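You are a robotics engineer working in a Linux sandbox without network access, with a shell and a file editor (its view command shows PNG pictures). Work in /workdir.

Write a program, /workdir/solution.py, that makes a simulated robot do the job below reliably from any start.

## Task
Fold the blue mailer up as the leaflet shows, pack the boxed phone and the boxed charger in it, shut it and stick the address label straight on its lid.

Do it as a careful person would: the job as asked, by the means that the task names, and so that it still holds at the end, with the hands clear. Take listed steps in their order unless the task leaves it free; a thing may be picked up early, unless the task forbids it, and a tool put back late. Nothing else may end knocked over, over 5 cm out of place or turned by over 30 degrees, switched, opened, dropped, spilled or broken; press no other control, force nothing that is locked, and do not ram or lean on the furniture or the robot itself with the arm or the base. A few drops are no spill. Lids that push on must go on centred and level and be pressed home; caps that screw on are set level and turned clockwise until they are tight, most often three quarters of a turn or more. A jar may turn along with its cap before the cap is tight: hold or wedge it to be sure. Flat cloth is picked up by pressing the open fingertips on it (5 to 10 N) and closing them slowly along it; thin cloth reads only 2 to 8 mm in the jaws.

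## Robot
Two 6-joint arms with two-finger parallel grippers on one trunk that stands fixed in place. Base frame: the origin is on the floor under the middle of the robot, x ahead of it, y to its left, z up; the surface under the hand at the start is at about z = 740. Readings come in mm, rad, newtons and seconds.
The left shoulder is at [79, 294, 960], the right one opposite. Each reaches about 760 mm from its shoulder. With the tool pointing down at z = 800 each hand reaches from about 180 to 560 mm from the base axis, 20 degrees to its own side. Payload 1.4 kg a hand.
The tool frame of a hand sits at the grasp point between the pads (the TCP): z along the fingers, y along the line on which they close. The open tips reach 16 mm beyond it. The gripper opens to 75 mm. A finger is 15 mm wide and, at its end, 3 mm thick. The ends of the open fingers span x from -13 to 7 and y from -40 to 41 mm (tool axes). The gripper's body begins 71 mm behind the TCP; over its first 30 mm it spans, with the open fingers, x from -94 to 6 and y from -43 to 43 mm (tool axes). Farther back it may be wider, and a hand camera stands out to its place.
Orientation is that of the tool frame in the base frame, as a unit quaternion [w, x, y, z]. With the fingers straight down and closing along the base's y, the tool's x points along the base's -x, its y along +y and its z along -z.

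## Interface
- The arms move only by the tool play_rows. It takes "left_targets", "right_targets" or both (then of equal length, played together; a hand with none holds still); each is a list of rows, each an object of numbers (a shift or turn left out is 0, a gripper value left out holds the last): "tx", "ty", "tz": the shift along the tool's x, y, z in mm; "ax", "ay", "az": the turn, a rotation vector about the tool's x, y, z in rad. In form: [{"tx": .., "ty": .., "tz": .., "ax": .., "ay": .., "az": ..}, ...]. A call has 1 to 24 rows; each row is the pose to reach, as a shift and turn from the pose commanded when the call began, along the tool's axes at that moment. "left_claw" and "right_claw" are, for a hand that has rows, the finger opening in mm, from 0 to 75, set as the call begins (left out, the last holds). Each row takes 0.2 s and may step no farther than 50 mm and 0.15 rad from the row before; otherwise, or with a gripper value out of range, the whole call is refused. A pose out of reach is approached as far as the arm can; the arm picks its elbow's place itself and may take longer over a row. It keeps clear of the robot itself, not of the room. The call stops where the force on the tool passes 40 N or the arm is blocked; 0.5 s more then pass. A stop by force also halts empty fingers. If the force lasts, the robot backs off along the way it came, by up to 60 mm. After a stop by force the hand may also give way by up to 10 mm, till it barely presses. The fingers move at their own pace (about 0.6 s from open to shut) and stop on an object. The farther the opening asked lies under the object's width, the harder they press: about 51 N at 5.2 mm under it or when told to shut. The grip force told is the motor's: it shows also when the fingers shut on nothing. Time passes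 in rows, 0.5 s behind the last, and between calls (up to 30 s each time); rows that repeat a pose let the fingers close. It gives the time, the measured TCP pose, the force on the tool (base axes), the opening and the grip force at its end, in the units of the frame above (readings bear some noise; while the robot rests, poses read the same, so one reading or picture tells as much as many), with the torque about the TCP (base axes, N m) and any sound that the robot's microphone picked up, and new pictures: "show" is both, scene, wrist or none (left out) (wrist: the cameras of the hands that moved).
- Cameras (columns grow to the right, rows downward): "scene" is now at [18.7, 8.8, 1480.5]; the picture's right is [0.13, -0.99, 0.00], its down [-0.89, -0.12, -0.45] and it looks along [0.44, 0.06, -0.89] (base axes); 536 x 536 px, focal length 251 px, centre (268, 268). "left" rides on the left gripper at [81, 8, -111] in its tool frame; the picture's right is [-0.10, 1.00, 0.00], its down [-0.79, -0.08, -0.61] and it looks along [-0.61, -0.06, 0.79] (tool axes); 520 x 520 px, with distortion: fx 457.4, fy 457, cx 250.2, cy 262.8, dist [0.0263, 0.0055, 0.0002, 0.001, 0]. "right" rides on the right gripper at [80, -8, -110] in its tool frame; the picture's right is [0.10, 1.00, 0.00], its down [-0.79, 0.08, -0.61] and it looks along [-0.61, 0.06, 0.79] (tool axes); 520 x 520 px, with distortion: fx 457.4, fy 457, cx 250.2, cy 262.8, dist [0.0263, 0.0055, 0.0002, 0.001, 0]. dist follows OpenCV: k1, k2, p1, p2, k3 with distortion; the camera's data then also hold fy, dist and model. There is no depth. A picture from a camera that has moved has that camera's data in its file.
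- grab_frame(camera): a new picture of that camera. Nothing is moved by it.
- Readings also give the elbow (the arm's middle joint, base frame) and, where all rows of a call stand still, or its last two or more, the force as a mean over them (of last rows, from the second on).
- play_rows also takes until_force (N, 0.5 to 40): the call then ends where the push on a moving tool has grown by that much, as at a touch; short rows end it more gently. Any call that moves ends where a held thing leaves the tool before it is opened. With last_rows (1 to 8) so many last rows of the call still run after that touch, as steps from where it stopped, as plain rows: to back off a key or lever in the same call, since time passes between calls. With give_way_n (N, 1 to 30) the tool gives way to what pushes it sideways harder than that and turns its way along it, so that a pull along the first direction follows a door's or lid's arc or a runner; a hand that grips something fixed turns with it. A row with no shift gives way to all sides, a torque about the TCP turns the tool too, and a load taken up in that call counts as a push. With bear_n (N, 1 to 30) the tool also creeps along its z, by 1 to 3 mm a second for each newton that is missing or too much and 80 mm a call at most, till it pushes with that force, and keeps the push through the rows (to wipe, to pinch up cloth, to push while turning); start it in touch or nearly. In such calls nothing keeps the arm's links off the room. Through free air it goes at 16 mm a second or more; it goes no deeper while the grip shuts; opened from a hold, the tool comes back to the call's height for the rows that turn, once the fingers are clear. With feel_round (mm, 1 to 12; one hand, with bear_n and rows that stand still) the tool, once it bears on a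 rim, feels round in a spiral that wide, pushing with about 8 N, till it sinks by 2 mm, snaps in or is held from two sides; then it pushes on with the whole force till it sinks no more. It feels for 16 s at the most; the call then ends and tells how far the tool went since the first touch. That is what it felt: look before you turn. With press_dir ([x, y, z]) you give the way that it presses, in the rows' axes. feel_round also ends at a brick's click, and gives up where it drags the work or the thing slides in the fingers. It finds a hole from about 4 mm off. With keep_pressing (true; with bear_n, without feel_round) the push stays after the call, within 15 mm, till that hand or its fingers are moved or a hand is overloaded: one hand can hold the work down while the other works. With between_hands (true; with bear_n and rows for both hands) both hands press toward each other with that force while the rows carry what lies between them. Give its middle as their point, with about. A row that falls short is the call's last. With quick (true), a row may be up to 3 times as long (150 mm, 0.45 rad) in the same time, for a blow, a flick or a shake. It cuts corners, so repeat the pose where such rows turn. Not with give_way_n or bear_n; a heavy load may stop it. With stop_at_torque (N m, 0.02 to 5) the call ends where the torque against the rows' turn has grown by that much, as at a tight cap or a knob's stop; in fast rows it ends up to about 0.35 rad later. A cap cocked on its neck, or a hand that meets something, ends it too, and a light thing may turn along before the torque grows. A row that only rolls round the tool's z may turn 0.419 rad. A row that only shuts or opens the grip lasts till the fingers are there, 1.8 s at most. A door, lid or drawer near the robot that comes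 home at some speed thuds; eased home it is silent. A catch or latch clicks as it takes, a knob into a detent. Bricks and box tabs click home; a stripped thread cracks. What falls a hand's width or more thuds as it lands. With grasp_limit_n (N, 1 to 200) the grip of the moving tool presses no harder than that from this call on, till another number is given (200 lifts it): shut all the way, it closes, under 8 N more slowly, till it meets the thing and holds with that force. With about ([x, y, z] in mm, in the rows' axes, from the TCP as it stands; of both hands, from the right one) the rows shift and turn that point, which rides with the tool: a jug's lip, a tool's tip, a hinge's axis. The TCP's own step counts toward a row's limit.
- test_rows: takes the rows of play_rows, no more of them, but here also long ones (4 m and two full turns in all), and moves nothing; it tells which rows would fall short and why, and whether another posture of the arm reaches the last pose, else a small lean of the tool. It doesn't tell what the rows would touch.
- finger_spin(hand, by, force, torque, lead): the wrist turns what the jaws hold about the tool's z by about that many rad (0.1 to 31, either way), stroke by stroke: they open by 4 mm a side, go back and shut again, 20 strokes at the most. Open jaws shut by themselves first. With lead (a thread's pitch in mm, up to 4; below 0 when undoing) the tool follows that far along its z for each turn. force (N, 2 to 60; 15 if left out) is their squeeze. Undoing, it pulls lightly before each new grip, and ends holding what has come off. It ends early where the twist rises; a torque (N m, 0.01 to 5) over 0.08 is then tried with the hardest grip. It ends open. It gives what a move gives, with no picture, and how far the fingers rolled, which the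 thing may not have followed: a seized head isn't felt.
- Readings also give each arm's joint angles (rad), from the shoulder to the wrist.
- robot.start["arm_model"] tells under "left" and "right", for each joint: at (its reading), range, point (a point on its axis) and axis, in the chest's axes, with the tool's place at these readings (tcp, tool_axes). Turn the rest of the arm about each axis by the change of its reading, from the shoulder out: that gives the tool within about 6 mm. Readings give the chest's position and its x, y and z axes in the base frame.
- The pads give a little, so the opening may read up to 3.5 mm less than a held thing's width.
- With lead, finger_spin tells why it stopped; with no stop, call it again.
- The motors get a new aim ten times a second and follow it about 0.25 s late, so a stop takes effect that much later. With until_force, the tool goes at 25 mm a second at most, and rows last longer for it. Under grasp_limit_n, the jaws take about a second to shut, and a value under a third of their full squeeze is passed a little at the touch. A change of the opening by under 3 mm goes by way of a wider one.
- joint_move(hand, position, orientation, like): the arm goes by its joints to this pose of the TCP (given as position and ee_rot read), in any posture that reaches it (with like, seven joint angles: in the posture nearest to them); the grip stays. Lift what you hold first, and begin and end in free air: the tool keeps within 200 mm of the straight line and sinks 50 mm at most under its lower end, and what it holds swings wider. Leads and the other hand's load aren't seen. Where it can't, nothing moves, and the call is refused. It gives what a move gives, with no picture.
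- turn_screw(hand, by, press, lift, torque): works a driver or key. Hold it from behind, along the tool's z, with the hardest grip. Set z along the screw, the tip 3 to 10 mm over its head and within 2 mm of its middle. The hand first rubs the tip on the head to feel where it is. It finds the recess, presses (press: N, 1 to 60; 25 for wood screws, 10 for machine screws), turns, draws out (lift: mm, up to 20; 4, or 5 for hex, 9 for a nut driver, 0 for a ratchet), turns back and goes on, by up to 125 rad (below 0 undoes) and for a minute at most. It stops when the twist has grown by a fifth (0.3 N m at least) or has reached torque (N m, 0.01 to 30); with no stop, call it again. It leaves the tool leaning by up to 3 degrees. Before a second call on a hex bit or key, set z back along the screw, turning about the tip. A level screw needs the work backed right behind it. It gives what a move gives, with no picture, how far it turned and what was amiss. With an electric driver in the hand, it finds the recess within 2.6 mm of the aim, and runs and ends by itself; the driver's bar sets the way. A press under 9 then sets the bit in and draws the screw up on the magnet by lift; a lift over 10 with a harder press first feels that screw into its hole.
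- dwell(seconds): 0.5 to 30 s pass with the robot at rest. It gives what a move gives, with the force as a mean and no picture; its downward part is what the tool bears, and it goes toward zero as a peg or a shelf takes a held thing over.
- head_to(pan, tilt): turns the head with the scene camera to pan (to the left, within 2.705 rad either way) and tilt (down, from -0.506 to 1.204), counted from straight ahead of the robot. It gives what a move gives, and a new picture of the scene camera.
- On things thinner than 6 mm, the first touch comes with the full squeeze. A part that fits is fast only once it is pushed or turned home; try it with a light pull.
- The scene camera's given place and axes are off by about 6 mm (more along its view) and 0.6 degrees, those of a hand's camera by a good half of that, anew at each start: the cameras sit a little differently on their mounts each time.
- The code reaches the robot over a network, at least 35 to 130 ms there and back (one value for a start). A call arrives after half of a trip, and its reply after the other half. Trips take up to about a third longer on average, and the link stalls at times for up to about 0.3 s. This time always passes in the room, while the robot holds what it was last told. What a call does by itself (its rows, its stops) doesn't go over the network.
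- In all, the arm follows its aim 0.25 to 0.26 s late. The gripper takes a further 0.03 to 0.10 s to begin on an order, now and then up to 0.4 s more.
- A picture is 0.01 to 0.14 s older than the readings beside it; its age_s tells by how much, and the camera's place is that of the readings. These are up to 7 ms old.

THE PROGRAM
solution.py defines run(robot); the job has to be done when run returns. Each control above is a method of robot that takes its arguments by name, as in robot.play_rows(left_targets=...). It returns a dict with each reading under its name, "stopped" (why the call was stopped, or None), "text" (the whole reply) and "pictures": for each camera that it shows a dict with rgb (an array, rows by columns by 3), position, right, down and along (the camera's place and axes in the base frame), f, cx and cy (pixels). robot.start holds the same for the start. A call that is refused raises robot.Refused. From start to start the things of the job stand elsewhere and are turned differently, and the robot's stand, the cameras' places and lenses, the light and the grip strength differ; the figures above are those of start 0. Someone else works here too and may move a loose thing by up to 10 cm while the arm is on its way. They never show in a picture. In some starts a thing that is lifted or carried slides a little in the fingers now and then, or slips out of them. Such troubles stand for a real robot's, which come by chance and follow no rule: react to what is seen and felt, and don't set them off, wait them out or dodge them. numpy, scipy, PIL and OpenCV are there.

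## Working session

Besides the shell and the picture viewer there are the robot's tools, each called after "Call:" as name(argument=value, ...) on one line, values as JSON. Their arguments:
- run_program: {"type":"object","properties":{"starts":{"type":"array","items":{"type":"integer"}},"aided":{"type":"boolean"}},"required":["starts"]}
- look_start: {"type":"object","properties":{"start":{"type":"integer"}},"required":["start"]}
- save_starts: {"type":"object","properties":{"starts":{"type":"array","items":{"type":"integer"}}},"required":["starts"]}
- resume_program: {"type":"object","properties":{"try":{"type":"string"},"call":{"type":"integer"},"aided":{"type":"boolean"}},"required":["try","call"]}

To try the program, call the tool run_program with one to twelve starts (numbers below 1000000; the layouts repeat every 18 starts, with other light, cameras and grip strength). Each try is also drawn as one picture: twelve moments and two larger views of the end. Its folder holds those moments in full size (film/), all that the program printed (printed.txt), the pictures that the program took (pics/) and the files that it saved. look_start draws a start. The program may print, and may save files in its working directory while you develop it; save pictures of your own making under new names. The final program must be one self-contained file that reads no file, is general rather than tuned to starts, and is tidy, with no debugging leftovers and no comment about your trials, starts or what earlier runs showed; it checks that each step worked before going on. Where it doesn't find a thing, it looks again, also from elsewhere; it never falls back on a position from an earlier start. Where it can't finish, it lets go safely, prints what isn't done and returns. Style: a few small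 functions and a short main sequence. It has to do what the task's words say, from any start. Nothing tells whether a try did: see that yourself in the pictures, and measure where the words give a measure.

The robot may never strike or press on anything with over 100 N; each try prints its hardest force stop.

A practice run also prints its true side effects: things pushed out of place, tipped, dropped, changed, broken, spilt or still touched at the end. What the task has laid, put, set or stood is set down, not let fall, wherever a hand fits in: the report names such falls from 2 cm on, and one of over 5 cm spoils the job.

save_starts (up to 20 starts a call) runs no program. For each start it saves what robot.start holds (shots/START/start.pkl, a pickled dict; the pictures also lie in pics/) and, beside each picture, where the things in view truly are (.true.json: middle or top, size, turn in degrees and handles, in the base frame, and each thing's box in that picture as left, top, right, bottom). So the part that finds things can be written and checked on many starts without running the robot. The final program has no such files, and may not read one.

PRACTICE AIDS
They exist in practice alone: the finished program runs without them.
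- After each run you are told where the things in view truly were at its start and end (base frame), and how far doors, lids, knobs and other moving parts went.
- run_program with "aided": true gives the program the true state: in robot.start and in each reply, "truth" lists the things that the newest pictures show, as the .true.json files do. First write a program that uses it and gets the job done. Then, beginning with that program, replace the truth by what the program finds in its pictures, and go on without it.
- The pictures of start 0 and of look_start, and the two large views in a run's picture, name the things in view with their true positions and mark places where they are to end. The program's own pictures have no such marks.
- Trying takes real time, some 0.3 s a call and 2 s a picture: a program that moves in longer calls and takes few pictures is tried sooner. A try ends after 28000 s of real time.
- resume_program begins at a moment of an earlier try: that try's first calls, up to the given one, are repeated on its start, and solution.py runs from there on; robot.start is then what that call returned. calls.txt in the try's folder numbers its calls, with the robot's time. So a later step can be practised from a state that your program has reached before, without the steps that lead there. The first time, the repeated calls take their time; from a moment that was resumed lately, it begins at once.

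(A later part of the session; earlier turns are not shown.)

```bash
cd /workdir && sed -n 216,405p dev/st.py
```

```text
    w.go(w.pose,22,hold=1,grasp_limit_n=200,tag='loose'); w.go([at([x0-20,90,78],tilt(0,-25,0))],step=25)
    T=at([-8,90,68],tilt(0,-22,0)); w.go(up(T,7),0,hold=1,settle=1); w.go([up(T,-1),(T,[0,0,-22])],step=3,tag='press'); w.lift(frame(p=[-25,70,50])@w.goal,tag='off')

def pack(x,name,level):
    t=truth(x.robot.grab_frame(camera='scene'))[name]; h=H(x,1,True); c=apply(inv(x.M),[*t['centre'][:2],744])
    w=t['size'][0]; yaw=t['yaw']+90-np.degrees(untwist(x.M)[5]); best=[]
    for y in (yaw,yaw+180):
        for tl in (0,10,20,30):
            R=lambda a:lean(a)@ry(np.radians(tl*np.sign(np.cos(np.radians(y-10)))))
            for s in (1,-1):
                R=lambda a:lean(a)@ry(np.radians(tl*s)); G=at(c+[0,0,tl*.1],R(y)); P=at([0,0,7+level+tl*.1],R(90))
                m=min(margin('right',x.M@T) for T in (G,up(G,100),P,up(P,100))); best.append((min(m,.25)-tl*.002,y,tl*s,G,P))
    m,y,tl,G,P=max(best,key=lambda b:b[0]); print('   pack',name,m,y,tl)
    h.over(G,75,high=80,z=120); h.go(up(G,25),step=20,settle=1,show='wrist',tag='above'); h.go(G,step=10,settle=1)
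    h.go(G,0,hold=5,grasp_limit_n=25,tag='grip'); F=[0,0,t['size'][1]/60]
    h.go([(up(G,20),F),(up(G,100),F),(frame(p=[-15,-40,100-level])@P,F),(up(P,85-level),F)],step=25,settle=1,tag='carry')
    h.go((up(P,8),F),step=15,settle=1); h.go([(up(P,-1),[0,0,-2])],step=3,tag='set')
    h.go(P,w+9,hold=3,grasp_limit_n=200); h.go([up(P,90),frame(p=[-20,-60,110])@P],step=20,tag='out',show='scene')
def pin_wall(h,N=16):
    T=at([-22,-89,66],tilt(0,-5,-28)); h.over(frame(p=[0,-15,0])@T,0,high=45); h.go(up(T,7),step=12,settle=1); h.go([up(T,-1),(T,[0,0,-N])],step=4,tag='pin')
def unpin_wall(h): g=h.goal; h.lift(frame(p=[-10,-50,50])@g); h.park()
def wing(x,sd):
    w=H(x,sd); R=tilt(-90,0,42); sg=side(R,-X_); P=lambda a,b,g,fx=0,fy=0:(at([a,b,103],R,sg*g/2),[fx,fy,0])
    w.go([up(w.goal,max(0,130-w.goal[2,3])),frame(p=[0,60,25])@P(82,116,30)[0]],30,step=35); w.go(P(82,116,30),step=15,settle=1)
    w.go([P(62,117,30,-1.5),P(44,115,30,-2.5,-.5),P(32,106,30,-2,-1.5)],step=8,tag='w50')
    w.go([P(27,95,62,-1,-2.3),P(27,80,62,0,-2.3)],62,step=8,tag='w95'); w.go([P(29,66,62,.7,-2),P(32,54,62,1,-1)],step=6,tag='w130',show='scene')
    G=at([58,54,103],R); w.go(G,0,step=4,hold=9,grasp_limit_n=30,tag='squeeze')
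    G=frame(p=[-14,0,0])@G; w.go(G,44,hold=2,grasp_limit_n=200); w.go([frame(p=-75*R[:,2])@G,frame(p=-110*R[:,2])@G],step=15,tag='off',show='scene')
def clear(x,T,w=75):
    if margin('right',x.M@T)<0: return -1
    P=np.vstack([v[::3] for v in geo.parts('right',x.M@T,w).values()]); P=apply(inv(x.M),P)
    return min(d.min() for d in geo.boxdist(P,x.known()).values())
def pack(x,name,level):
    h=H(x,1,True)
    for k in range(2):
        t=truth(x.robot.grab_frame(camera='scene'))[name]; c=apply(inv(x.M),[*t['centre'][:2],744])
        w=t['size'][0]; yaw=t['yaw']+90-np.degrees(untwist(x.M)[5]); best=[]
        for y in (yaw,yaw+180):
            for tl in (0,10,-10,20,-20):
                R=lambda a:lean(a)@ry(np.radians(tl)); G=at(c+[0,0,abs(tl)*.1],R(y)); P=at([0,0,7+level+abs(tl)*.1],R(90))
                m=min(margin('right',x.M@T) for T in (G,up(G,100),P,up(P,100)))
                if m>.1 and min(clear(x,G),clear(x,up(G,80)))>25: best.append((min(m,.25)-abs(tl)*.002,y,tl,G,P))
        if best: break
        T=at([*c[:2],19],lean(10,10,22)); h.over(T,30,high=60,z=120); h.go(up(T,8),step=15,settle=1); h.go([up(T,-1),(T,[0,0,-7])],step=4,tag='top')
        D=frame(p=[-110,-25,0]); h.go([(blend(T,D@T,.1),[-3,-1,-7]),(D@T,[-3,-1,-7])],step=12,tag='drag'); h.go([h.pose,up(h.pose,70)]); h.park()
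    m,y,tl,G,P=max(best,key=lambda b:b[0]); print('   pack',name,m,y,tl)
    h.over(G,75,high=80,z=120); h.go(up(G,25),step=20,settle=1,show='wrist',tag='above'); h.go(G,step=10,settle=1)
    h.go(G,0,hold=5,grasp_limit_n=25,tag='grip'); F=[0,0,t['size'][1]/60]
    V=[-50,-235,125]; h.go([(up(G,20),F),(up(G,100),F),(frame(G[:3,:3],V),F),(frame(P[:3,:3],V),F),(frame(p=[-20,-60,95-level])@P,F),(up(P,85-level),F)],step=25,settle=1,tag='carry')
    h.go((up(P,8),F),step=15,settle=1); h.go([(up(P,-1),[0,0,-2])],step=3,tag='set')
    h.go(P,w+9,hold=3,grasp_limit_n=200); h.go([up(P,90),frame(p=[-20,-60,100])@P,frame(P[:3,:3],V),frame(lean(0),V)],step=25,tag='out',show='scene')
def pin_goods(h,N=20):
    T=at([-8,-18,42],tilt(0,-35,-7)); h.over(frame(p=[-45,0,0])@T,0,high=70); h.go([frame(p=[-12,0,30])@T,up(T,7)],step=15,settle=1); h.go([up(T,-1),(T,[0,0,-N])],step=4,tag='pin')
def unpin_goods(h): g=h.goal; h.lift(frame(p=[-15,0,35])@g,frame(p=[-50,0,70])@g,frame(p=[-55,-130,80])@g); h.park()
def wing(x,sd):
    w=H(x,sd); R=tilt(-90,0,47); sg=side(R,-X_); P=lambda a,b,g,fx=0,fy=0:(at([a,b,100],R,sg*g/2),[fx,fy,0])
    w.go([up(w.goal,max(0,130-w.goal[2,3])),frame(p=[0,60,25])@P(82,116,30)[0]],30,step=35); w.go(P(82,116,30),step=15,settle=1)
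    w.go([P(62,117,30,-1.5),P(44,113,30,-2.5,-.5),P(32,104,30,-2,-1.5)],step=8,tag='w50')
    w.go([P(27,95,62,-1,-2.3),P(27,80,62,0,-2.3)],62,step=8,tag='w95'); w.go([P(29,66,62,.7,-2),P(32,56,62,1,-1)],step=6,tag='w130',show='scene')
    G=at([58,56,100],R); w.go(G,0,step=4,hold=9,grasp_limit_n=30,tag='squeeze')
    G=frame(p=[-14,0,0])@G; w.go(G,44,hold=2,grasp_limit_n=200); w.go([frame(p=-75*R[:,2])@G,frame(p=[-30,110,50])@G],step=15,tag='off',show='scene')
def pin_wall(h,N=20):
    T=at([-15,-89,66],tilt(0,-5,-30)); h.over(frame(p=[-15,-25,0])@T,0,high=45); h.go(up(T,7),step=12,settle=1); h.go([up(T,-1),(T,[0,0,-N])],step=4,tag='pin')
def TKF(tau,lid,back=85): return folded({'back':back,'lid':lid,'tuck':tau})['tuck']
def tuck(x,y=-35,r=33):
    w=H(x,1,True); z=np.array([-1,1,0])/2**.5; R0=np.c_[np.cross(Z,z),Z,z]; R=lambda t,l=0:TKF(t,l)[:3,:3]@R0
    P=lambda t,l:(TKF(t,l)@at([215+r,y,1.5],R0),[0,0,0,0,-150*min(1,t/15),0])
    A=P(0,0)[0]; w.go([frame(p=[-60,-150,10])@A,frame(p=[0,-60,35])@A],36,step=30); w.go(A,step=15,settle=1,tag='astride')
    w.go(A,0,hold=4,grasp_limit_n=45,tag='pinch'); w.go([P(15,0),P(40,-3)],step=8,tag='t40'); w.go([P(60,-5),P(82,-6)],step=8,tag='t82',show='scene')
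    def Q(t,l,hand,g,f): F=TKF(t,l); return (at(apply(F,[215+r+4,y,0]),R(hand,l),-g/2),f*F[:3,2])
    w.go(Q(86,-5,72,30,3),30,step=5,hold=1,grasp_limit_n=200,tag='open'); w.go([Q(100,-3,62,55,3.5),Q(120,-3,55,55,4)],55,step=6,tag='t120'); w.go(Q(140,-5,55,55,4),step=6,tag='t140')
    w.go([Q(110,0,50,55,1),Q(80,0,45,55,0),frame(p=[-45,-40,30])@Q(70,0,40,55,0)[0]],step=12,tag='off',show='scene')
def shut(x,y=38):
    w=H(x,1,True)
    def V(lid,phi,g,f=1.,back=20,fx=0):
        F=folded({'back':85,'lid':lid})['lid']; R=tilt(90,-phi,-12); return (at(apply(F,[215-back,y,0]),R,side(R,X_)*g/2),f*2*F[:3,2]+fx*X_)
    A=V(-3,0,75,0)[0]; w.go([frame(p=[-40,-60,60])@A,frame(p=[3,0,50])@A],75,step=25); w.go(frame(p=[3,0,0])@A,step=15,settle=1,tag='astride')
    w.go([V(10,0,75),V(25,0,75),V(40,0,75),V(53,0,75)],step=10,tag='l53',show='scene')
    w.go(V(54,10,45),45,step=5,tag='w45'); w.go([V(55,25,45,fx=1.5)],step=5,tag='phi25'); w.go([V(56,30,29,fx=2.5)],29,step=4,hold=1,tag='w29',show='scene')
    w.go([V(64,35,29,fx=2.5),V(73,40,29,fx=2)],step=6,tag='l73',show='scene')
    w.go([V(76,15,60,1.5)],60,step=6,tag='open'); w.go([V(85,0,60,2),V(95,-5,60,3)],step=6,tag='l95'); w.go(V(96,-5,60,7),step=4,hold=2,tag='home',show='scene')
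    w.lift(up(w.goal,90),step=10,tag='off',show='scene')
def wing(x,sd):
    w=H(x,sd); R=tilt(-90,0,47); sg=side(R,-X_); P=lambda a,b,g,fx=0,fy=0:(at([a,b,98],R,sg*g/2),[fx,fy,0])
    w.go([up(w.goal,max(0,130-w.goal[2,3])),frame(p=[0,60,25])@P(80,120,30)[0]],30,step=35); w.go(P(80,120,30),step=15,settle=1)
    w.go([P(55,121,30,-2),P(35,121,30,-3.5),P(20,119,30,-4,-.5)],step=8,tag='w30'); w.go([P(8,112,30,-3.5,-1.5),P(2,102,30,-2.5,-2.5)],step=6,tag='w60')
    w.go([P(4,92,70,-1.5,-3),P(9,79,70,0,-3)],70,step=8,tag='w95'); w.go([P(16,66,70,1,-2.5),P(23,56,70,1.5,-1.5)],step=6,tag='w130',show='scene')
    G=at([51,56,98],R); w.go(G,0,step=4,hold=9,grasp_limit_n=30,tag='squeeze')
    G=frame(p=[-14,0,0])@G; w.go(G,44,hold=2,grasp_limit_n=200); w.go([frame(p=-75*R[:,2])@G,frame(p=[-30,110,50])@G],step=15,tag='off',show='scene')
def TKF(tau,lid,back=90): return folded({'back':back,'lid':lid,'tuck':tau})['tuck']
def shut(x,y=38):
    w=H(x,1,True)
    def V(lid,phi,g,f=1.,back=20,fx=0):
        F=folded({'back':91,'lid':lid-6})['lid']; R=tilt(90,-phi,-12); return (at(apply(F,[215-back,y,0]),R,side(R,X_)*g/2),f*2*F[:3,2]+fx*X_)
    A=V(-3,0,75,0)[0]; w.go([frame(p=[-40,-60,60])@A,frame(p=[3,0,50])@A],75,step=25); w.go(frame(p=[3,0,0])@A,step=15,settle=1,tag='astride')
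    w.go([V(10,0,75),V(25,0,75),V(40,0,75),V(53,0,75)],step=10,tag='l53',show='scene')
    w.go(V(54,10,45),45,step=5,tag='w45'); w.go([V(55,25,45,fx=1.5)],step=5,tag='phi25'); w.go([V(56,30,27,fx=2.5)],27,step=4,hold=1,tag='w27',show='scene')
    w.go([V(64,35,27,fx=2.5),V(73,40,27,fx=2)],step=6,tag='l73',show='scene')
    w.go([V(76,15,60,1.5)],60,step=6,tag='open'); w.go([V(85,0,60,2),V(95,-5,60,3)],step=6,tag='l95'); w.go(V(96,-5,60,7),step=4,hold=2,tag='home',show='scene')
    w.lift(up(w.goal,90),step=10,tag='off',show='scene')
def wing(x,sd):
    w=H(x,sd); R=tilt(-90,0,50); sg=side(R,-X_)
    def P(a,f=1.):
        hx,r,g=table([-30,0,20,60,100,140],a,[62,54,45,45,49,50],[38,38,38,37,36,34],[0,1.2,2.2,2.2,2.2,1.8]); a=np.radians(a); n=np.array([np.cos(a),np.sin(a),0])
        return (at(np.array([hx,82.5,108])+r*np.array([-np.sin(a),np.cos(a),0])+5*n,R,sg*31),-f*g*n)
    A=P(-28,0)[0]; w.go([up(w.goal,max(0,130-w.goal[2,3])),frame(p=[0,60,25])@A],62,step=35); w.go(A,step=15,settle=1)
    w.go([P(0),P(15),P(30)],step=8,tag='w30'); w.go([P(45),P(60)],step=6,tag='w60')
    w.go([P(80),P(100)],step=8,tag='w100'); w.go([P(120),P(140)],step=6,tag='w140',show='scene')
    G=at([51,58,108],R); w.go(G,0,step=4,hold=9,grasp_limit_n=30,tag='squeeze')
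    G=frame(p=[-14,0,0])@G; w.go(G,44,hold=2,grasp_limit_n=200); w.go([frame(p=-75*R[:,2])@G,frame(p=[-30,110,50])@G],step=15,tag='off',show='scene')
def tuck(x,y=-35,r=34):
    w=H(x,1,True); z=np.array([-1,1,0])/2**.5; R0=np.c_[np.cross(Z,z),Z,z]; R=lambda t:TKF(t,0)[:3,:3]@R0
    P=lambda t,b,l,fx:(TKF(t,l,b)@at([215+r,y,1.5],R0),[fx,0,0,0,-150*min(1,t/15),0])
    A=P(0,87,0,0)[0]; w.go([frame(p=[-60,-150,10])@A,frame(p=[0,-60,35])@A],50,step=30); w.go(A,step=15,settle=1,tag='astride')
    w.go(A,0,hold=4,grasp_limit_n=45,tag='pinch'); w.go([P(20,85,-2,.7),P(50,83,-6,1.5)],step=8,tag='t50'); w.go([P(75,83,-9,2),P(96,83,-12,2)],step=8,tag='t96',show='scene')
    def Q(t,b,l,hand,g,f,fx=0): F=TKF(t,l,b); return (at(apply(F,[215+r+3,y,0]),R(hand),-g/2),f*F[:3,2]+fx*X_)
    w.go(Q(98,83,-8,77,9,2.5,1.5),9,step=8,grasp_limit_n=200,tag='o9'); w.go(Q(103,85,-3,75,17,3.5,1),17,step=8,tag='o17'); w.go(Q(112,87,0,70,27,4,.5),27,step=8,tag='o27')
    w.go([Q(125,87,0,60,27,4.2)],step=6,tag='t125'); w.go(Q(142,85,-3,55,27,4.2),step=6,tag='t142')
    w.go([Q(120,86,0,55,27,2),Q(95,87,0,55,27,.5),Q(80,87,0,55,27,0)],step=12,tag='back'); g=w.goal
    w.go([frame(p=-50*g[:3,2]+[-10,0,0])@g],40,step=15,tag='off',show='scene')
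def shut(x,y=38):
    w=H(x,1,True)
    def V(lid,phi,g,f=1.,back=17,fx=0,ay=-27,fz=0):
        F=folded({'back':91,'lid':lid-1})['lid']; R=tilt(90,-phi,ay); return (at(apply(F,[215-back,y,0]),R,side(R,X_)*g/2),f*2*F[:3,2]+fx*X_+fz*Z)
    A=V(-24,10,0,0,ay=-30)[0]; w.go([frame(p=[-90,-190,20])@A,frame(p=[0,-170,10])@A],0,step=25); w.go(A,step=15,settle=1,tag='behind')
    w.go([V(0,8,0,.5,ay=-28),V(15,5,0),V(32,0,0),V(47,-5,0)],step=10,tag='l47')
    w.go(V(48,-5,28),28,step=15); w.go(V(48,-5,55),55,step=15,tag='w55',show='scene')
    w.go(V(48,12,55,fx=1,fz=-1.5),step=6,tag='phi12'); w.go([V(48,22,47,fx=2.5,fz=-2.5)],47,step=6,tag='w47'); w.go([V(48,32,38,fx=4,fz=-3)],38,step=6,tag='w38'); w.go([V(48,40,28,fx=5.5,fz=-3)],28,step=6,hold=1,tag='w28',show='scene')
    w.go([V(58,45,28,fx=6,fz=-2),V(68,48,28,fx=6,fz=-1)],step=6,tag='l68',show='scene')
    w.go([V(70,25,36,1.3,fx=1)],36,step=8); w.go([V(72,5,55,1.5)],55,step=8,tag='open'); w.go([V(80,0,55,2),V(89,-3,55,3)],step=6,tag='l89'); w.go(V(90,-3,55,7),step=4,hold=2,tag='home',show='scene')
    w.lift(up(w.goal,70),step=10,tag='off',show='scene')
def pin_wall(h,N=22):
    T=at([-3,-90,69],tilt(90,0,-48)); h.over(frame(p=[0,-35,0])@T,70,high=45); h.go(up(T,7),step=12,settle=1); h.go([up(T,-1),(T,[0,0,-N])],step=4,tag='pin')
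def unpin_wall(h): g=h.goal; h.lift(frame(p=[-10,-60,50])@g); h.park()
def pin_wall(h,N=24):
    T=at([-4,-87.5,66],tilt(0,-5,-33)); h.over(frame(p=[-15,-25,0])@T,0,high=45); h.go(up(T,7),step=12,settle=1); h.go([up(T,-1),(T,[0,0,-N])],step=4,tag='pin')
def follow(h,T,c=None,dF=(0,0,0),tries=3,tol=2.2,tag=None,lim=12,**kw):
    F=h.x.M[:3,:3].T@h.arm.wrench[:3]*[1,h.sd,1]+dF
    for k in range(tries):
        h.go((T,F),c,**{'step':8,**kw}); c=None; e=apply(T,[0,0,16])-h.tip
        if np.linalg.norm(e)<tol: break
        F=F+e*[.22,.22,.4]; F/=max(1,np.linalg.norm(F)/lim)
    if tag: h.x.rep(tag+f'/{k}',[h.name])
def shut(x,y=38):
    w=H(x,1,True); LF=lambda lid,t=0:folded({'back':91,'lid':lid-1,'tuck':t})
    def V(lid,phi,g,back=17,ay=-27):
        R=tilt(90,-phi,ay); return at(apply(LF(lid)['lid'],[215-back,y,-1.5]),R,side(R,X_)*g/2)
    def W(lid,t,r):
        F=LF(lid,t); a=apply(F['lid'],[198,y,-1.5]); b=apply(F['tuck'],[215+r,y,-.5]); d=a-b; g=np.linalg.norm(d)
        return V(lid,np.degrees(np.arctan2(d[2],d[0])),g),g
    N=lambda lid,f:f*LF(lid)['lid'][:3,2]
    A=V(-24,10,0,ay=-30); w.go([frame(p=[-90,-190,20])@A,frame(p=[0,-170,10])@A],0,step=25); w.go(A,step=15,settle=1,tag='behind')
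    w.go([(V(0,8,0),N(0,1)),(V(15,5,0),N(15,2.5)),(V(30,0,0),N(30,2.8)),(V(40,-8,0),N(40,2.5))],step=10,tag='l40')
    follow(w,V(40,-10,28),28,N(40,-1),tries=1); follow(w,V(40,-10,54),54,tag='w54')
    for t,r in ((58,42),(70,41),(82,40),(94,39),(106,38),(116,36)):
        T,g=W(42,t,r); follow(w,T,g,.8*LF(42,t)['tuck'][:3,2],tag=f't{t}')
    x.snap('scene')
    for lid in (50,58,66):
        T,g=W(lid,116,36); follow(w,T,tag=f'l{lid}')
    x.snap('scene'); x.keep('entered')
    w.go((V(68,30,48),N(68,2.5)+[2,0,0]),48,step=8,tag='o48'); w.go((V(70,5,60),N(70,3)),60,step=8,tag='open')
    w.go([(V(80,0,60),N(80,4)),(V(90,-3,60,ay=-35),N(90,6))],step=6,tag='l90'); w.go((w.goal,N(90,12)),step=4,hold=2,tag='home',show='scene')
    w.lift(up(w.goal,70),step=10,tag='off',show='scene')

def lab(x):
    t=truth(x.robot.last).get('address label')
    if t: print('      label',apply(inv(x.M),t['centre']),t['size'],round(t['yaw']+90-np.degrees(untwist(x.M)[5]),1),'tilt',t['tilt'],np.array(t['foot_top_z'])-740,{k:v for k,v in t.items() if k not in('name','centre','size','yaw','tilt','foot_top_z','box')})
def take_label(x,lean_=45,yaw=-90):
    t=truth(x.robot.grab_frame(camera='scene'))['address label']; w=H(x,1)
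    L=inv(x.M)@frame(rz(np.radians(t['yaw']+90)),t['centre'])@frame(p=[-40,0,0]); R=tilt(yaw,-lean_,0); sg=side(R,-X_)
    P=lambda a,z,g:L@at([a,0,z],R,sg*g/2)
    w.go([up(w.goal,20),P(-25,60,26)],26,step=30); w.go(P(-12,-4,26),step=15,settle=1,tag='before',show='wrist')
    w.go([P(-5,-12,26),P(7,-12,26)],step=5,settle=1,tag='under',show='wrist'); lab(x)
    w.go([P(7,-7,26),P(10.5,3,26)],step=4,settle=1,tag='raise',show='wrist'); lab(x)
    w.go(P(10.5,3,14),14,step=10,tag='14'); w.go(P(10.5,3,6),6,step=10,tag='6',show='wrist'); w.go(P(10.5,3,0),0,hold=3,tag='pinch',show='wrist'); lab(x)
    w.go([P(14,15,0),P(24,35,0)],step=5,tag='peel',show='wrist'); lab(x)
    w.go([P(34,55,0),P(45,75,0)],step=6,tag='peel',show='wrist'); lab(x)
    w.go([P(40,100,0)],step=8,tag='free',show='wrist'); lab(x)
def lay_label(x,free=64,top=63.5,y=-21,yaw=-90):
    w=H(x,1); R=lambda l:tilt(yaw,-l,0); sg=side(R(0),X_)
    P=lambda a,z,l=45,g=0:at([a,y,top+z],R(l),sg*g/2)
    a0=40-free*np.cos(np.radians(47)); z0=free*np.sin(np.radians(47)); a1=40-free
    w.go([frame(p=[0,150,0])@P(a0,z0+55),P(a0,z0+35)],step=25); w.go(P(a0,z0+8),step=10,settle=1,tag='above',show='both'); lab(x)
    w.go([P(a0,z0),P(a0-8.2,z0-10)],step=3,tag='touch',show='wrist'); lab(x)
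    w.go([P(a1+7,25),P(a1+4.5,15)],step=3,tag='lay',show='wrist'); lab(x)
    w.go([P(a1+2,6),(P(a1+1,2),[0,0,-3])],step=3,tag='down',show='wrist'); lab(x)
    w.go([(P(a1+1,1,20),[0,0,-5]),(P(a1+1,0,-4),[0,0,-7])],step=8,tag='upright',show='wrist'); lab(x)
    for g in (8,18,30,42):
        w.go((P(a1+1,0,-6,g),wr((g/2*X_,[0,0,-8]))),g,step=10,tag=f'open{g}',show='wrist' if g in(18,42) else 'none'); lab(x)
    w.lift(up(w.goal,40),step=8,tag='off',show='wrist'); lab(x)
```

```bash
cd /workdir && cat dev/tmpl.py dev/mkcal.py dev/vis0.py dev/geo.py dev/plan.py; cat solution.py; sed -n 1,60p dev/ctl.py
```

```text
import sys; sys.path.insert(0,'/workdir/dev')
from raw import *; from vis0 import *
from scipy.optimize import least_squares
from scipy.ndimage import map_coordinates
HALF=[(-103.7,0),(-104.7,5),(-107,8.3),(-110.5,10.2),(-114.6,10.7),(-114.6,90),None,(-112.8,92),(-111.5,112),(-98,137),(-57,137),None,(-53,139),(-53,156.3),None,(-48.4,158),(-46,223.3),(-12,223.3),None,(12,223.3),(46,223.3),(48.4,158),None,(53,156.3),(53,139),None,(57,137),(98,137),(111.5,112),(112.5,98),None,(120.3,97),(127.3,110.5),(139.5,124),(158,136),(188.3,136),(206.3,85),None,(217,77.3),(251,77.3),(261,74.3),(268,67.3),(271,57),(271,0)]
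def samples(half=HALF,step=3.):
    P,N=[],[]
    for a,b in zip(half,half[1:]):
        if a is None or b is None: continue
        a,b=np.array(a,float),np.array(b,float); l=np.linalg.norm(b-a); n=max(1,int(l/step)); d=(b-a)/l
        for t in (np.arange(n)+.5)/n:
            for s in (1,-1):
                P.append([*(a+t*(b-a))*[1,s],3]); N.append([-d[1],d[0]*s,0])
    return np.array(P),np.array(N)
def creases():
    P,N=[],[]
    for x,w in ((-51.6,85),(51.6,85),(114.2,78),(215,74)):
        for y in np.arange(-w,w,6): P.append([x,y,3]);N.append([1,0,0])
    for y,a,b in ((93.2,-48,-14),(93.2,14,48),(90,-110,-58),(90,58,110),(82.5,120,205)):
        for x in np.arange(a,b,6):
            for s in (1,-1): P.append([x,y*s,3]);N.append([0,1,0])
    return np.array(P,float),np.array(N,float)
def maps(pic):
    im=cv2.GaussianBlur(pic['rgb'].astype(np.float32),(0,0),.7)
    return (im[...,2]-im[...,0])/(im.sum(-1)+30), im
def look(pic,T,P,N,reach,m):
    uv=project(pic,T,P); t=project(pic,T,P+np.cross(N,[0,0,1])*.5)-uv; o=project(pic,T,P+N*.5)-uv
    n=np.stack([-t[:,1],t[:,0]],1); n/=np.linalg.norm(n,axis=1)[:,None]+1e-9; n*=np.sign((n*o).sum(1))[:,None]
    s=np.arange(-reach-3,reach+3.01,.5); Q=uv[:,None]+n[:,None]*s[None,:,None]
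    return uv,n,s,map_coordinates(m,[Q[...,1],Q[...,0]],order=1,cval=np.nan)
def fit(pic,T,use_crease=True,reaches=(45,30,20,12,8,5,4,3,3),half=HALF):
    b,im=maps(pic); P,N=samples(half); C,CN=creases()
    for reach in reaches:
        uv,n,s,v=look(pic,T,P,N,reach,b); _,_,_,vb=look(pic,T,P,N,reach,im[...,2]-im[...,0]*.5)
        g=vb[:,:-2]-vb[:,2:]; 
        ok=np.zeros_like(g,bool); ok[:,5:-5]=(v[:,:-12]>.1)&(v[:,12:]<.03)
        ok&=(np.fmin.accumulate(v[:,::-1],1)[:,::-1][:,1:-1]<(-.08 if reach>6 else 0.0))
        g=np.where(ok,np.nan_to_num(g),0); k=(g*(1-.5*np.abs(s[1:-1])/(reach+3))).argmax(1); good=g.max(1)>4
        i=np.arange(len(k)); k=np.clip(k,2,g.shape[1]-3); w=g[i[:,None],k[:,None]+np.arange(-2,3)]; off=s[1:-1][k]+.5*(w@np.arange(-2,3))/(w.sum(1)+1e-9)
        PP,tg,nn,W=P[good],(uv+n*off[:,None])[good],n[good],np.ones(good.sum())
        ne=good.sum()
        if use_crease and reach<=8:
            uv,n,s,v=look(pic,T,C,CN,reach+4,cv2.GaussianBlur(im[...,2],(0,0),1.3)); _,_,_,vb=look(pic,T,C,CN,reach+4,b)
            g=(v[:,:-16]+v[:,16:])/2-v[:,8:-8]; gd=(np.nan_to_num(vb).min(1)>.12)&(np.nan_to_num(g).max(1)>3); off=s[8:-8][np.nan_to_num(g).argmax(1)]
            PP=np.r_[PP,C[gd]];tg=np.r_[tg,(uv+n*off[:,None])[gd]];nn=np.r_[nn,n[gd]];W=np.r_[W,np.ones(gd.sum())*use_crease]
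        if len(PP)<10: return T,None
        c=PP.mean(0); A=frame(p=c)
        mk=lambda x: A@twist(x*[1,1,1,.005,.005,.005])@inv(A)@T
        r=least_squares(lambda x: np.r_[W*((project(pic,mk(x),PP)-tg)*nn).sum(1),x*(.5 if reach>15 else .05)],np.zeros(6),loss='cauchy',f_scale=max(reach/4,.7))
        T=mk(r.x)
    res=r.fun[:len(PP)]
    return T,dict(n=ne,nc=len(PP)-ne,mad=np.median(np.abs(res[:ne])),res=res,P=PP,ne=ne)
if __name__=='__main__':
    acc=[];out={}
    for run,M in (('003_start0',frame(rz(np.radians(4.4)),[376,36,740])),('003_start3',frame(rz(np.radians(-6)),[367,50,740]))):
        L=pickle.load(open(f'/workdir/runs/{run}/log.pkl','rb'))
        for k,e in enumerate(L):
            if e['tag']!='cal': continue
            h,pic=list(e['r']['pictures'].items())[0]
            T0=inv(M)@cam_frame(pic); T,info=fit(pic,T0)
            out[run,k]=(T,info)
            if info and info['mad']<1 and info['n']>100:
                im=rectify(pic,T,s=3).astype(np.float32); bl=(im[...,2]-im[...,0])/(im.sum(-1)+30)
                bad=cv2.morphologyEx((np.abs(bl)<.06).astype(np.uint8),cv2.MORPH_OPEN,np.ones((15,15)))
                bad=cv2.dilate(bad,np.ones((21,21)))>0
                acc.append(np.where(bad[...,None],0,im).astype(np.uint8))
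    print(len(acc),np.round([v[1]['mad'] for v in out.values() if v[1]],1))
    S=sum(a.astype(np.float32) for a in acc); n=sum((a.sum(-1)>0).astype(np.float32) for a in acc)
    im=(S/np.maximum(n,1)[...,None]*1.4).clip(0,255).astype(np.uint8)[:,:,::-1].copy()
    cv2.imwrite('/workdir/v/mosaic.png',im)
    for p in HALF:
        if p:
            for s in (1,-1): cv2.circle(im,(round((240-p[1]*s)*3),round((285-p[0])*3)),2,(0,0,255),-1)
    cv2.imwrite('/workdir/v/a.png',im)
    pickle.dump(out,open('/workdir/dev/fits.pkl','wb'))
import sys; sys.path.insert(0,'/workdir/dev')
from raw import *; from vis0 import *; from ctl import *
from scipy.optimize import least_squares
np.set_printoptions(precision=2,suppress=True,linewidth=200)
F=pickle.load(open('/workdir/dev/fits.pkl','rb')); out={}
for run,M in (('003_start0',frame(rz(np.radians(4.4)),[376,36,740])),('003_start3',frame(rz(np.radians(-6)),[367,50,740]))):
    L=pickle.load(open(f'/workdir/runs/{run}/log.pkl','rb')); D=[]
    for k,e in enumerate(L):
        if e['tag']=='cal':
            h,pic=list(e['r']['pictures'].items())[0]; T,info=F[run,k]
            if not info or info['mad']>.4 or info['n']<120: continue
            q=ik(h,tool(e['r'],h)); qc=ik(h,e['cmd'][h])
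            D.append(dict(h=h,q=q,way=np.clip((qc-q)/DRAG,-1,1),X=inv(tool(e['r'],h))@cam_frame(pic),T=T,P=info['P'][::8],pic=pic))
    n=len(ARM_SPREAD)
    def parts(x): return {'left':x[:n]*ARM_SPREAD,'right':x[n:2*n]*ARM_SPREAD},M@twist([x[-3]*.5,x[-2]*.5,0,0,0,x[-1]*.004])
    def cam(E,d): return true_tool(d['h'],d['q'],d['way'],E[d['h']])@twist(E[d['h']][-6:])@d['X']
    def res(x):
        E,MM=parts(x)
        return np.concatenate([(project(d['pic'],inv(MM)@cam(E,d),d['P'])-project(d['pic'],d['T'],d['P'])).ravel()*2/np.sqrt(len(d['P'])) for d in D]+[x])
    r=least_squares(res,np.zeros(2*n+3),loss='soft_l1'); E,MM=parts(r.x)
    tip=np.array([apply(MM@d['T']@inv(d['X']),[0,0,0])-apply(cam(E,d)@inv(d['X']),[0,0,0]) for d in D])
    print(run,np.sqrt((tip**2).mean(0)),r.x[:n],r.x[n:],sep='\n')
    out[run[4:]]=(E,MM)
pickle.dump(out,open('/workdir/dev/cal.pkl','wb'))
import cv2, numpy as np
from kin import *
def cam_frame(pic):
    R=np.array([pic['right'],pic['down'],pic['along']]).T
    return frame(Rot.from_matrix(R).as_matrix(),pic['position'])
def project(pic,T,P):
    c=apply(inv(T),P); z=np.maximum(c[...,2],1e-3); x,y=c[...,0]/z,c[...,1]/z
    k1,k2,p1,p2,k3=pic.get('dist',np.zeros(5))
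    r2=np.minimum(x*x+y*y,4); g=1+r2*(k1+r2*(k2+r2*k3))
    u=x*g+2*p1*x*y+p2*(r2+2*x*x); v=y*g+p1*(r2+2*y*y)+2*p2*x*y
    return np.stack([pic['f']*u+pic['cx'],pic.get('fy',pic['f'])*v+pic['cy']],-1)
def rectify(pic,T,xr=(-130,285),yr=(-240,240),z=3,s=2.):
    X,Y=np.meshgrid(np.arange(xr[1],xr[0],-1/s),np.arange(yr[1],yr[0],-1/s),indexing='ij')
    uv=project(pic,T,np.stack([X,Y,X*0+z],-1)).astype(np.float32)
    return cv2.remap(pic['rgb'],uv[...,0],uv[...,1],cv2.INTER_CUBIC)
import sys; sys.path.insert(0,'/workdir/dev')
from ctl import *
from scipy.spatial import cKDTree, ConvexHull
def skin(V,step=5.):
    V=np.array(V,float); out=[]
    for s in ConvexHull(V).simplices:
        a,b,c=V[s]; n=int(max(np.linalg.norm(a-b),np.linalg.norm(a-c),np.linalg.norm(b-c))/step)+1
        out+=[a+(b-a)*i/n+(c-a)*j/n for i in range(n+1) for j in range(n+1-i)]
    out=np.array(out); _,i=np.unique(np.round(out/step*1.5),axis=0,return_index=True); return np.r_[out[i],V]
def box(x,y,z): return [(a,b,c) for a in x for b in y for c in z]
def cyl(c0,c1,r):
    c0,c1=np.array(c0,float),np.array(c1,float); d=(c1-c0)/np.linalg.norm(c1-c0); u=np.cross(d,[.3,.5,.8]); u/=np.linalg.norm(u); v=np.cross(d,u)
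    return [c+r*(np.cos(a)*u+np.sin(a)*v) for c in (c0,c1) for a in np.arange(12)*np.pi/6]
FING=np.r_[skin(box((-6,6),(0,3),(16,))+box((-40,6),(0,10),(-25,))),skin(box((-40,6),(0,10),(-25,))+box((-70,6),(0,24),(-62,))),skin(box((-90,6),(0,24),(-71,-62)))]
RACK=skin(box((-70,-20),(-57,57),(-73,-88)))
BODY=skin(box((-94,6),(-43,43),(-71,-101))); MOT=skin(cyl([-44,0,-100],[-44,0,-195],30))
CAM={h:skin(box((72,105),(8*s-14,8*s+14),(-138,-105))) for h,s in SIDE.items()}; STALK=skin(box((-20,80),(-4,4),(-128,-120)))
def parts(h,T,w):
    q=ik(h,T); P,A,_=chain(h,q)
    d={'fing':apply(T,np.r_[FING+[0,w/2,0],(FING+[0,w/2,0])*[1,-1,1]]),'body':apply(T,np.r_[BODY,RACK] if w<45 else BODY),'mot':apply(T,MOT),'cam':apply(T,CAM[h]),'stalk':apply(T,STALK)}
    d['w5']=skin(cyl(P[4]-SIDE[h]*A[4]*10,P[4]+SIDE[h]*A[4]*70,30),8); d['w4']=skin(cyl(P[3]-A[3]*35,P[3]+A[3]*35,30),8)
    d['fore']=skin(cyl(P[3],P[3]+(P[2]-P[3])*.6,30),10)
    return d
def dist(A,B):
    out=[]
    for a in A:
        t=cKDTree(A[a])
        for b in B: out.append((t.query(B[b],distance_upper_bound=150)[0].min(),a,b))
    return sorted(out)

from box import *
def boxdist(P,angles):
    """distance of points (mailer frame) to each panel"""
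    F=folded(angles); out={}
    for n,(_,_,_,poly) in PANELS.items():
        Q=apply(inv(F[n]),P); A=np.array(poly,float); E=np.roll(A,-1,0)-A; N=np.c_[E[:,1],-E[:,0]]/np.linalg.norm(E,axis=1)[:,None]
        N*=np.sign(((A-A.mean(0))*N).sum(1))[:,None]
        d=np.maximum(((Q[:,None,:2]-A)*N).sum(2).max(1),0); out[n]=np.hypot(d,np.maximum(np.abs(Q[:,2]-1.5)-1.5,0))
    return out
def touching(h,T,w,M,angles,lim=4):
    o=[]
    for part,P in parts(h,T,w).items():
        if part in('fore','w4','w5'): continue
        Q=apply(inv(M),P); far=np.linalg.norm(apply(inv(T),P)[:,2:]-16,axis=1)>14
        for n,d in boxdist(Q[far],angles).items():
            if d.min()<lim: o.append(f"{h[0]}.{part}~{n if isinstance(n,str) else n[0]+'+-'[n[1]<0]}:{d.min():.0f}")
        if Q[far,2].min()<lim: o.append(f'{h[0]}.{part}~table:{Q[far,2].min():.0f}')
    return o
import sys; sys.path.insert(0,'/workdir/dev')
from ctl import *; from box import *; import geo
np.set_printoptions(precision=1,suppress=True,linewidth=220)
PLACES=[(376,36),(360,-15),(420,10),(400,130),(400,240)]
def plate(P): return np.hypot(np.maximum(P[:,0]-150,0),np.maximum(np.abs(P[:,2]-883)-10,0)).min()
def chk(tag,left=None,right=None,A={},wl=0,wr=0,places=PLACES):
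    H={h:(T,w) for h,T,w in (('left',left,wl),('right',right,wr)) if T is not None}; o=f'{tag:9s}'
    for h,(T,w) in H.items():
        Ms=[frame(rz(np.radians([*p,0][2])),[*p[:2],740]) for p in places]
        o+=f' {h[0]}m '+' '.join(f'{margin(h,M@T):.2f}' for M in Ms)
        PP=[(M,np.vstack(list(geo.parts(h,M@T,w).values()))) for M in Ms if ik(h,M@T) is not None]
        if PP:
            pl=[int(plate(P)) for M,P in PP]; wall=max((P[:,0]-M[0,3]+np.abs(P[:,1]-M[1,3])).max() for M,P in PP)
            o+=(f' plate{pl}' if min(pl)<50 else '')+(f' wall{wall:.0f}' if wall>480 else '')
    for p in places:
        M=frame(rz(np.radians([*p,0][2])),[*p[:2],740])
        if all(ik(h,M@T) is not None for h,(T,w) in H.items()):
            if len(H)==2:
                d=geo.dist(*[geo.parts(h,M@T,w) for h,(T,w) in H.items()]); o+=' | '+' '.join(f'{b}~{c}:{a:.0f}' for a,b,c in d[:2] if a<80)
            o+=' | '+' '.join(t for h,(T,w) in H.items() for t in geo.touching(h,M@T,w,M,A,6)); break
    print(o)
Z=np.array([0,0,1.])
def unit(a): return np.array([np.cos(np.radians(a)),np.sin(np.radians(a)),0])
def inpoly(P,poly):
    A=np.array(poly,float); E=np.roll(A,-1,0)-A; N=np.c_[E[:,1],-E[:,0]]/np.linalg.norm(E,axis=1)[:,None]
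    N*=np.sign(((A-A.mean(0))*N).sum(1))[:,None]
    return ((P[:,None,:2]-A)*N).sum(2).max(1)<0
FINE=np.r_[geo.skin(geo.box((-6,6),(-3,3),(16,))+geo.box((-40,6),(-10,10),(-25,)),1.5),geo.FING,geo.FING*[1,-1,1],geo.BODY,geo.RACK,geo.CAM['left']]
def tilt(yaw,ax,ay):
    """fingers down, hand shifted toward +x by angle ax and toward +y by ay"""
    return rx(np.radians(-ay))@ry(np.radians(ax))@lean(yaw)

def arc(hinge,out,a,r,off=0.):
    a=np.radians(a); out=np.array(out,float)
    return np.array(hinge,float)+r*(np.cos(a)*out+np.sin(a)*Z)+off*(np.sin(a)*out-np.cos(a)*Z)
import sys; sys.path.insert(0,'/workdir/src')
from p1_arm import *
import pickle,time
def run(robot):
    r=Rig(robot)
    for h,s in SIDE.items():
        a=r.arms[h]; q=np.array([-1.2,-.35,1.85,1.4,1.57,0])
        r.swing(h,fk(h,np.r_[a.q[0]/2,q[1:]])); r.swing(h,fk(h,q))
    p=robot.grab_frame(camera='scene'); pickle.dump(p,open('survey.pkl','wb'))
from kin import *

STIFF = np.array([80, 80, 80, 10, 10, 10]) * 1e3       # N mm / rad
DRAG = np.array([6, 16, 11, 7, 3, 8]) * 1e-3           # joint friction as a lag, rad
HOME_Q = np.array([.4, .6, 1.5, 1., 1.57, 0])
# joint zeros, flex under gravity, gain errors, backlash, arm mount, camera mount
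ARM_SPREAD = np.r_[.015, .02, .02, .03, .03, .05, 0, 2e-3, 4e-3, .015, .01, .01, np.full(6, .01), np.full(6, 2e-3),
                   1, 1, 1, .01, .015, .005, 4, 4, 4, .005, .005, .005]


def sag(hand, q):
    """Torque (N m) of the arm's own weight about each joint."""
    points, axes, T = chain(hand, q)
    spots = [(points[1] + points[2]) / 2, (points[2] + points[3]) / 2, (points[3] + points[4]) / 2, apply(T, [-35, 0, -115])]
    out = np.zeros(6)
    for spot, mass, n in zip(spots, (1.4, 1., .5, .9), (2, 3, 4, 6)):
        arm = spot - points[:n]
        out[:n] += mass * 9.81e-3 * (axes[:n, 1] * arm[:, 0] - axes[:n, 0] * arm[:, 1])
    return out


def true_tool(hand, q, way, e):
    """Where the tool is at motor angles q, by the error model e."""
    base = frame(p=[60, 300 * SIDE[hand], 960])
    bent = q + e[:6] + e[6:12] * sag(hand, q) + e[12:18] * (q - HOME_Q) + e[18:24] * way
    return base @ twist(e[24:30]) @ inv(base) @ fk(hand, bent)


def read_tool(reply, hand):
    return frame(Rot.from_quat(np.array(reply[hand + '_ee_rot'])[[1, 2, 3, 0]]).as_matrix(), reply[hand + '_position'])


class Arm:
    def __init__(self, hand, reply):
        self.hand = hand
        self.err = np.zeros(len(ARM_SPREAD))
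        self.aim = read_tool(reply, hand)
        self.way = np.zeros(6)
        self.load = np.zeros(6)
        self.wrench = np.zeros(6)
        self.read(reply)
        self.goal_q = self.q
        self.goal = self.pose

    def read(self, reply):
        self.q = ik(self.hand, read_tool(reply, self.hand))
        self.width = reply[self.hand + '_width']

    @property
    def pose(self):
        return true_tool(self.hand, self.q, self.way, self.err)

    @property
    def lag(self):
        return ik(self.hand, self.aim) - self.q

    def motors(self, T):
        q = ik(self.hand, T)
        for _ in range(3):
            q = q + ik(self.hand, T) - ik(self.hand, true_tool(self.hand, q, self.way, self.err))
```

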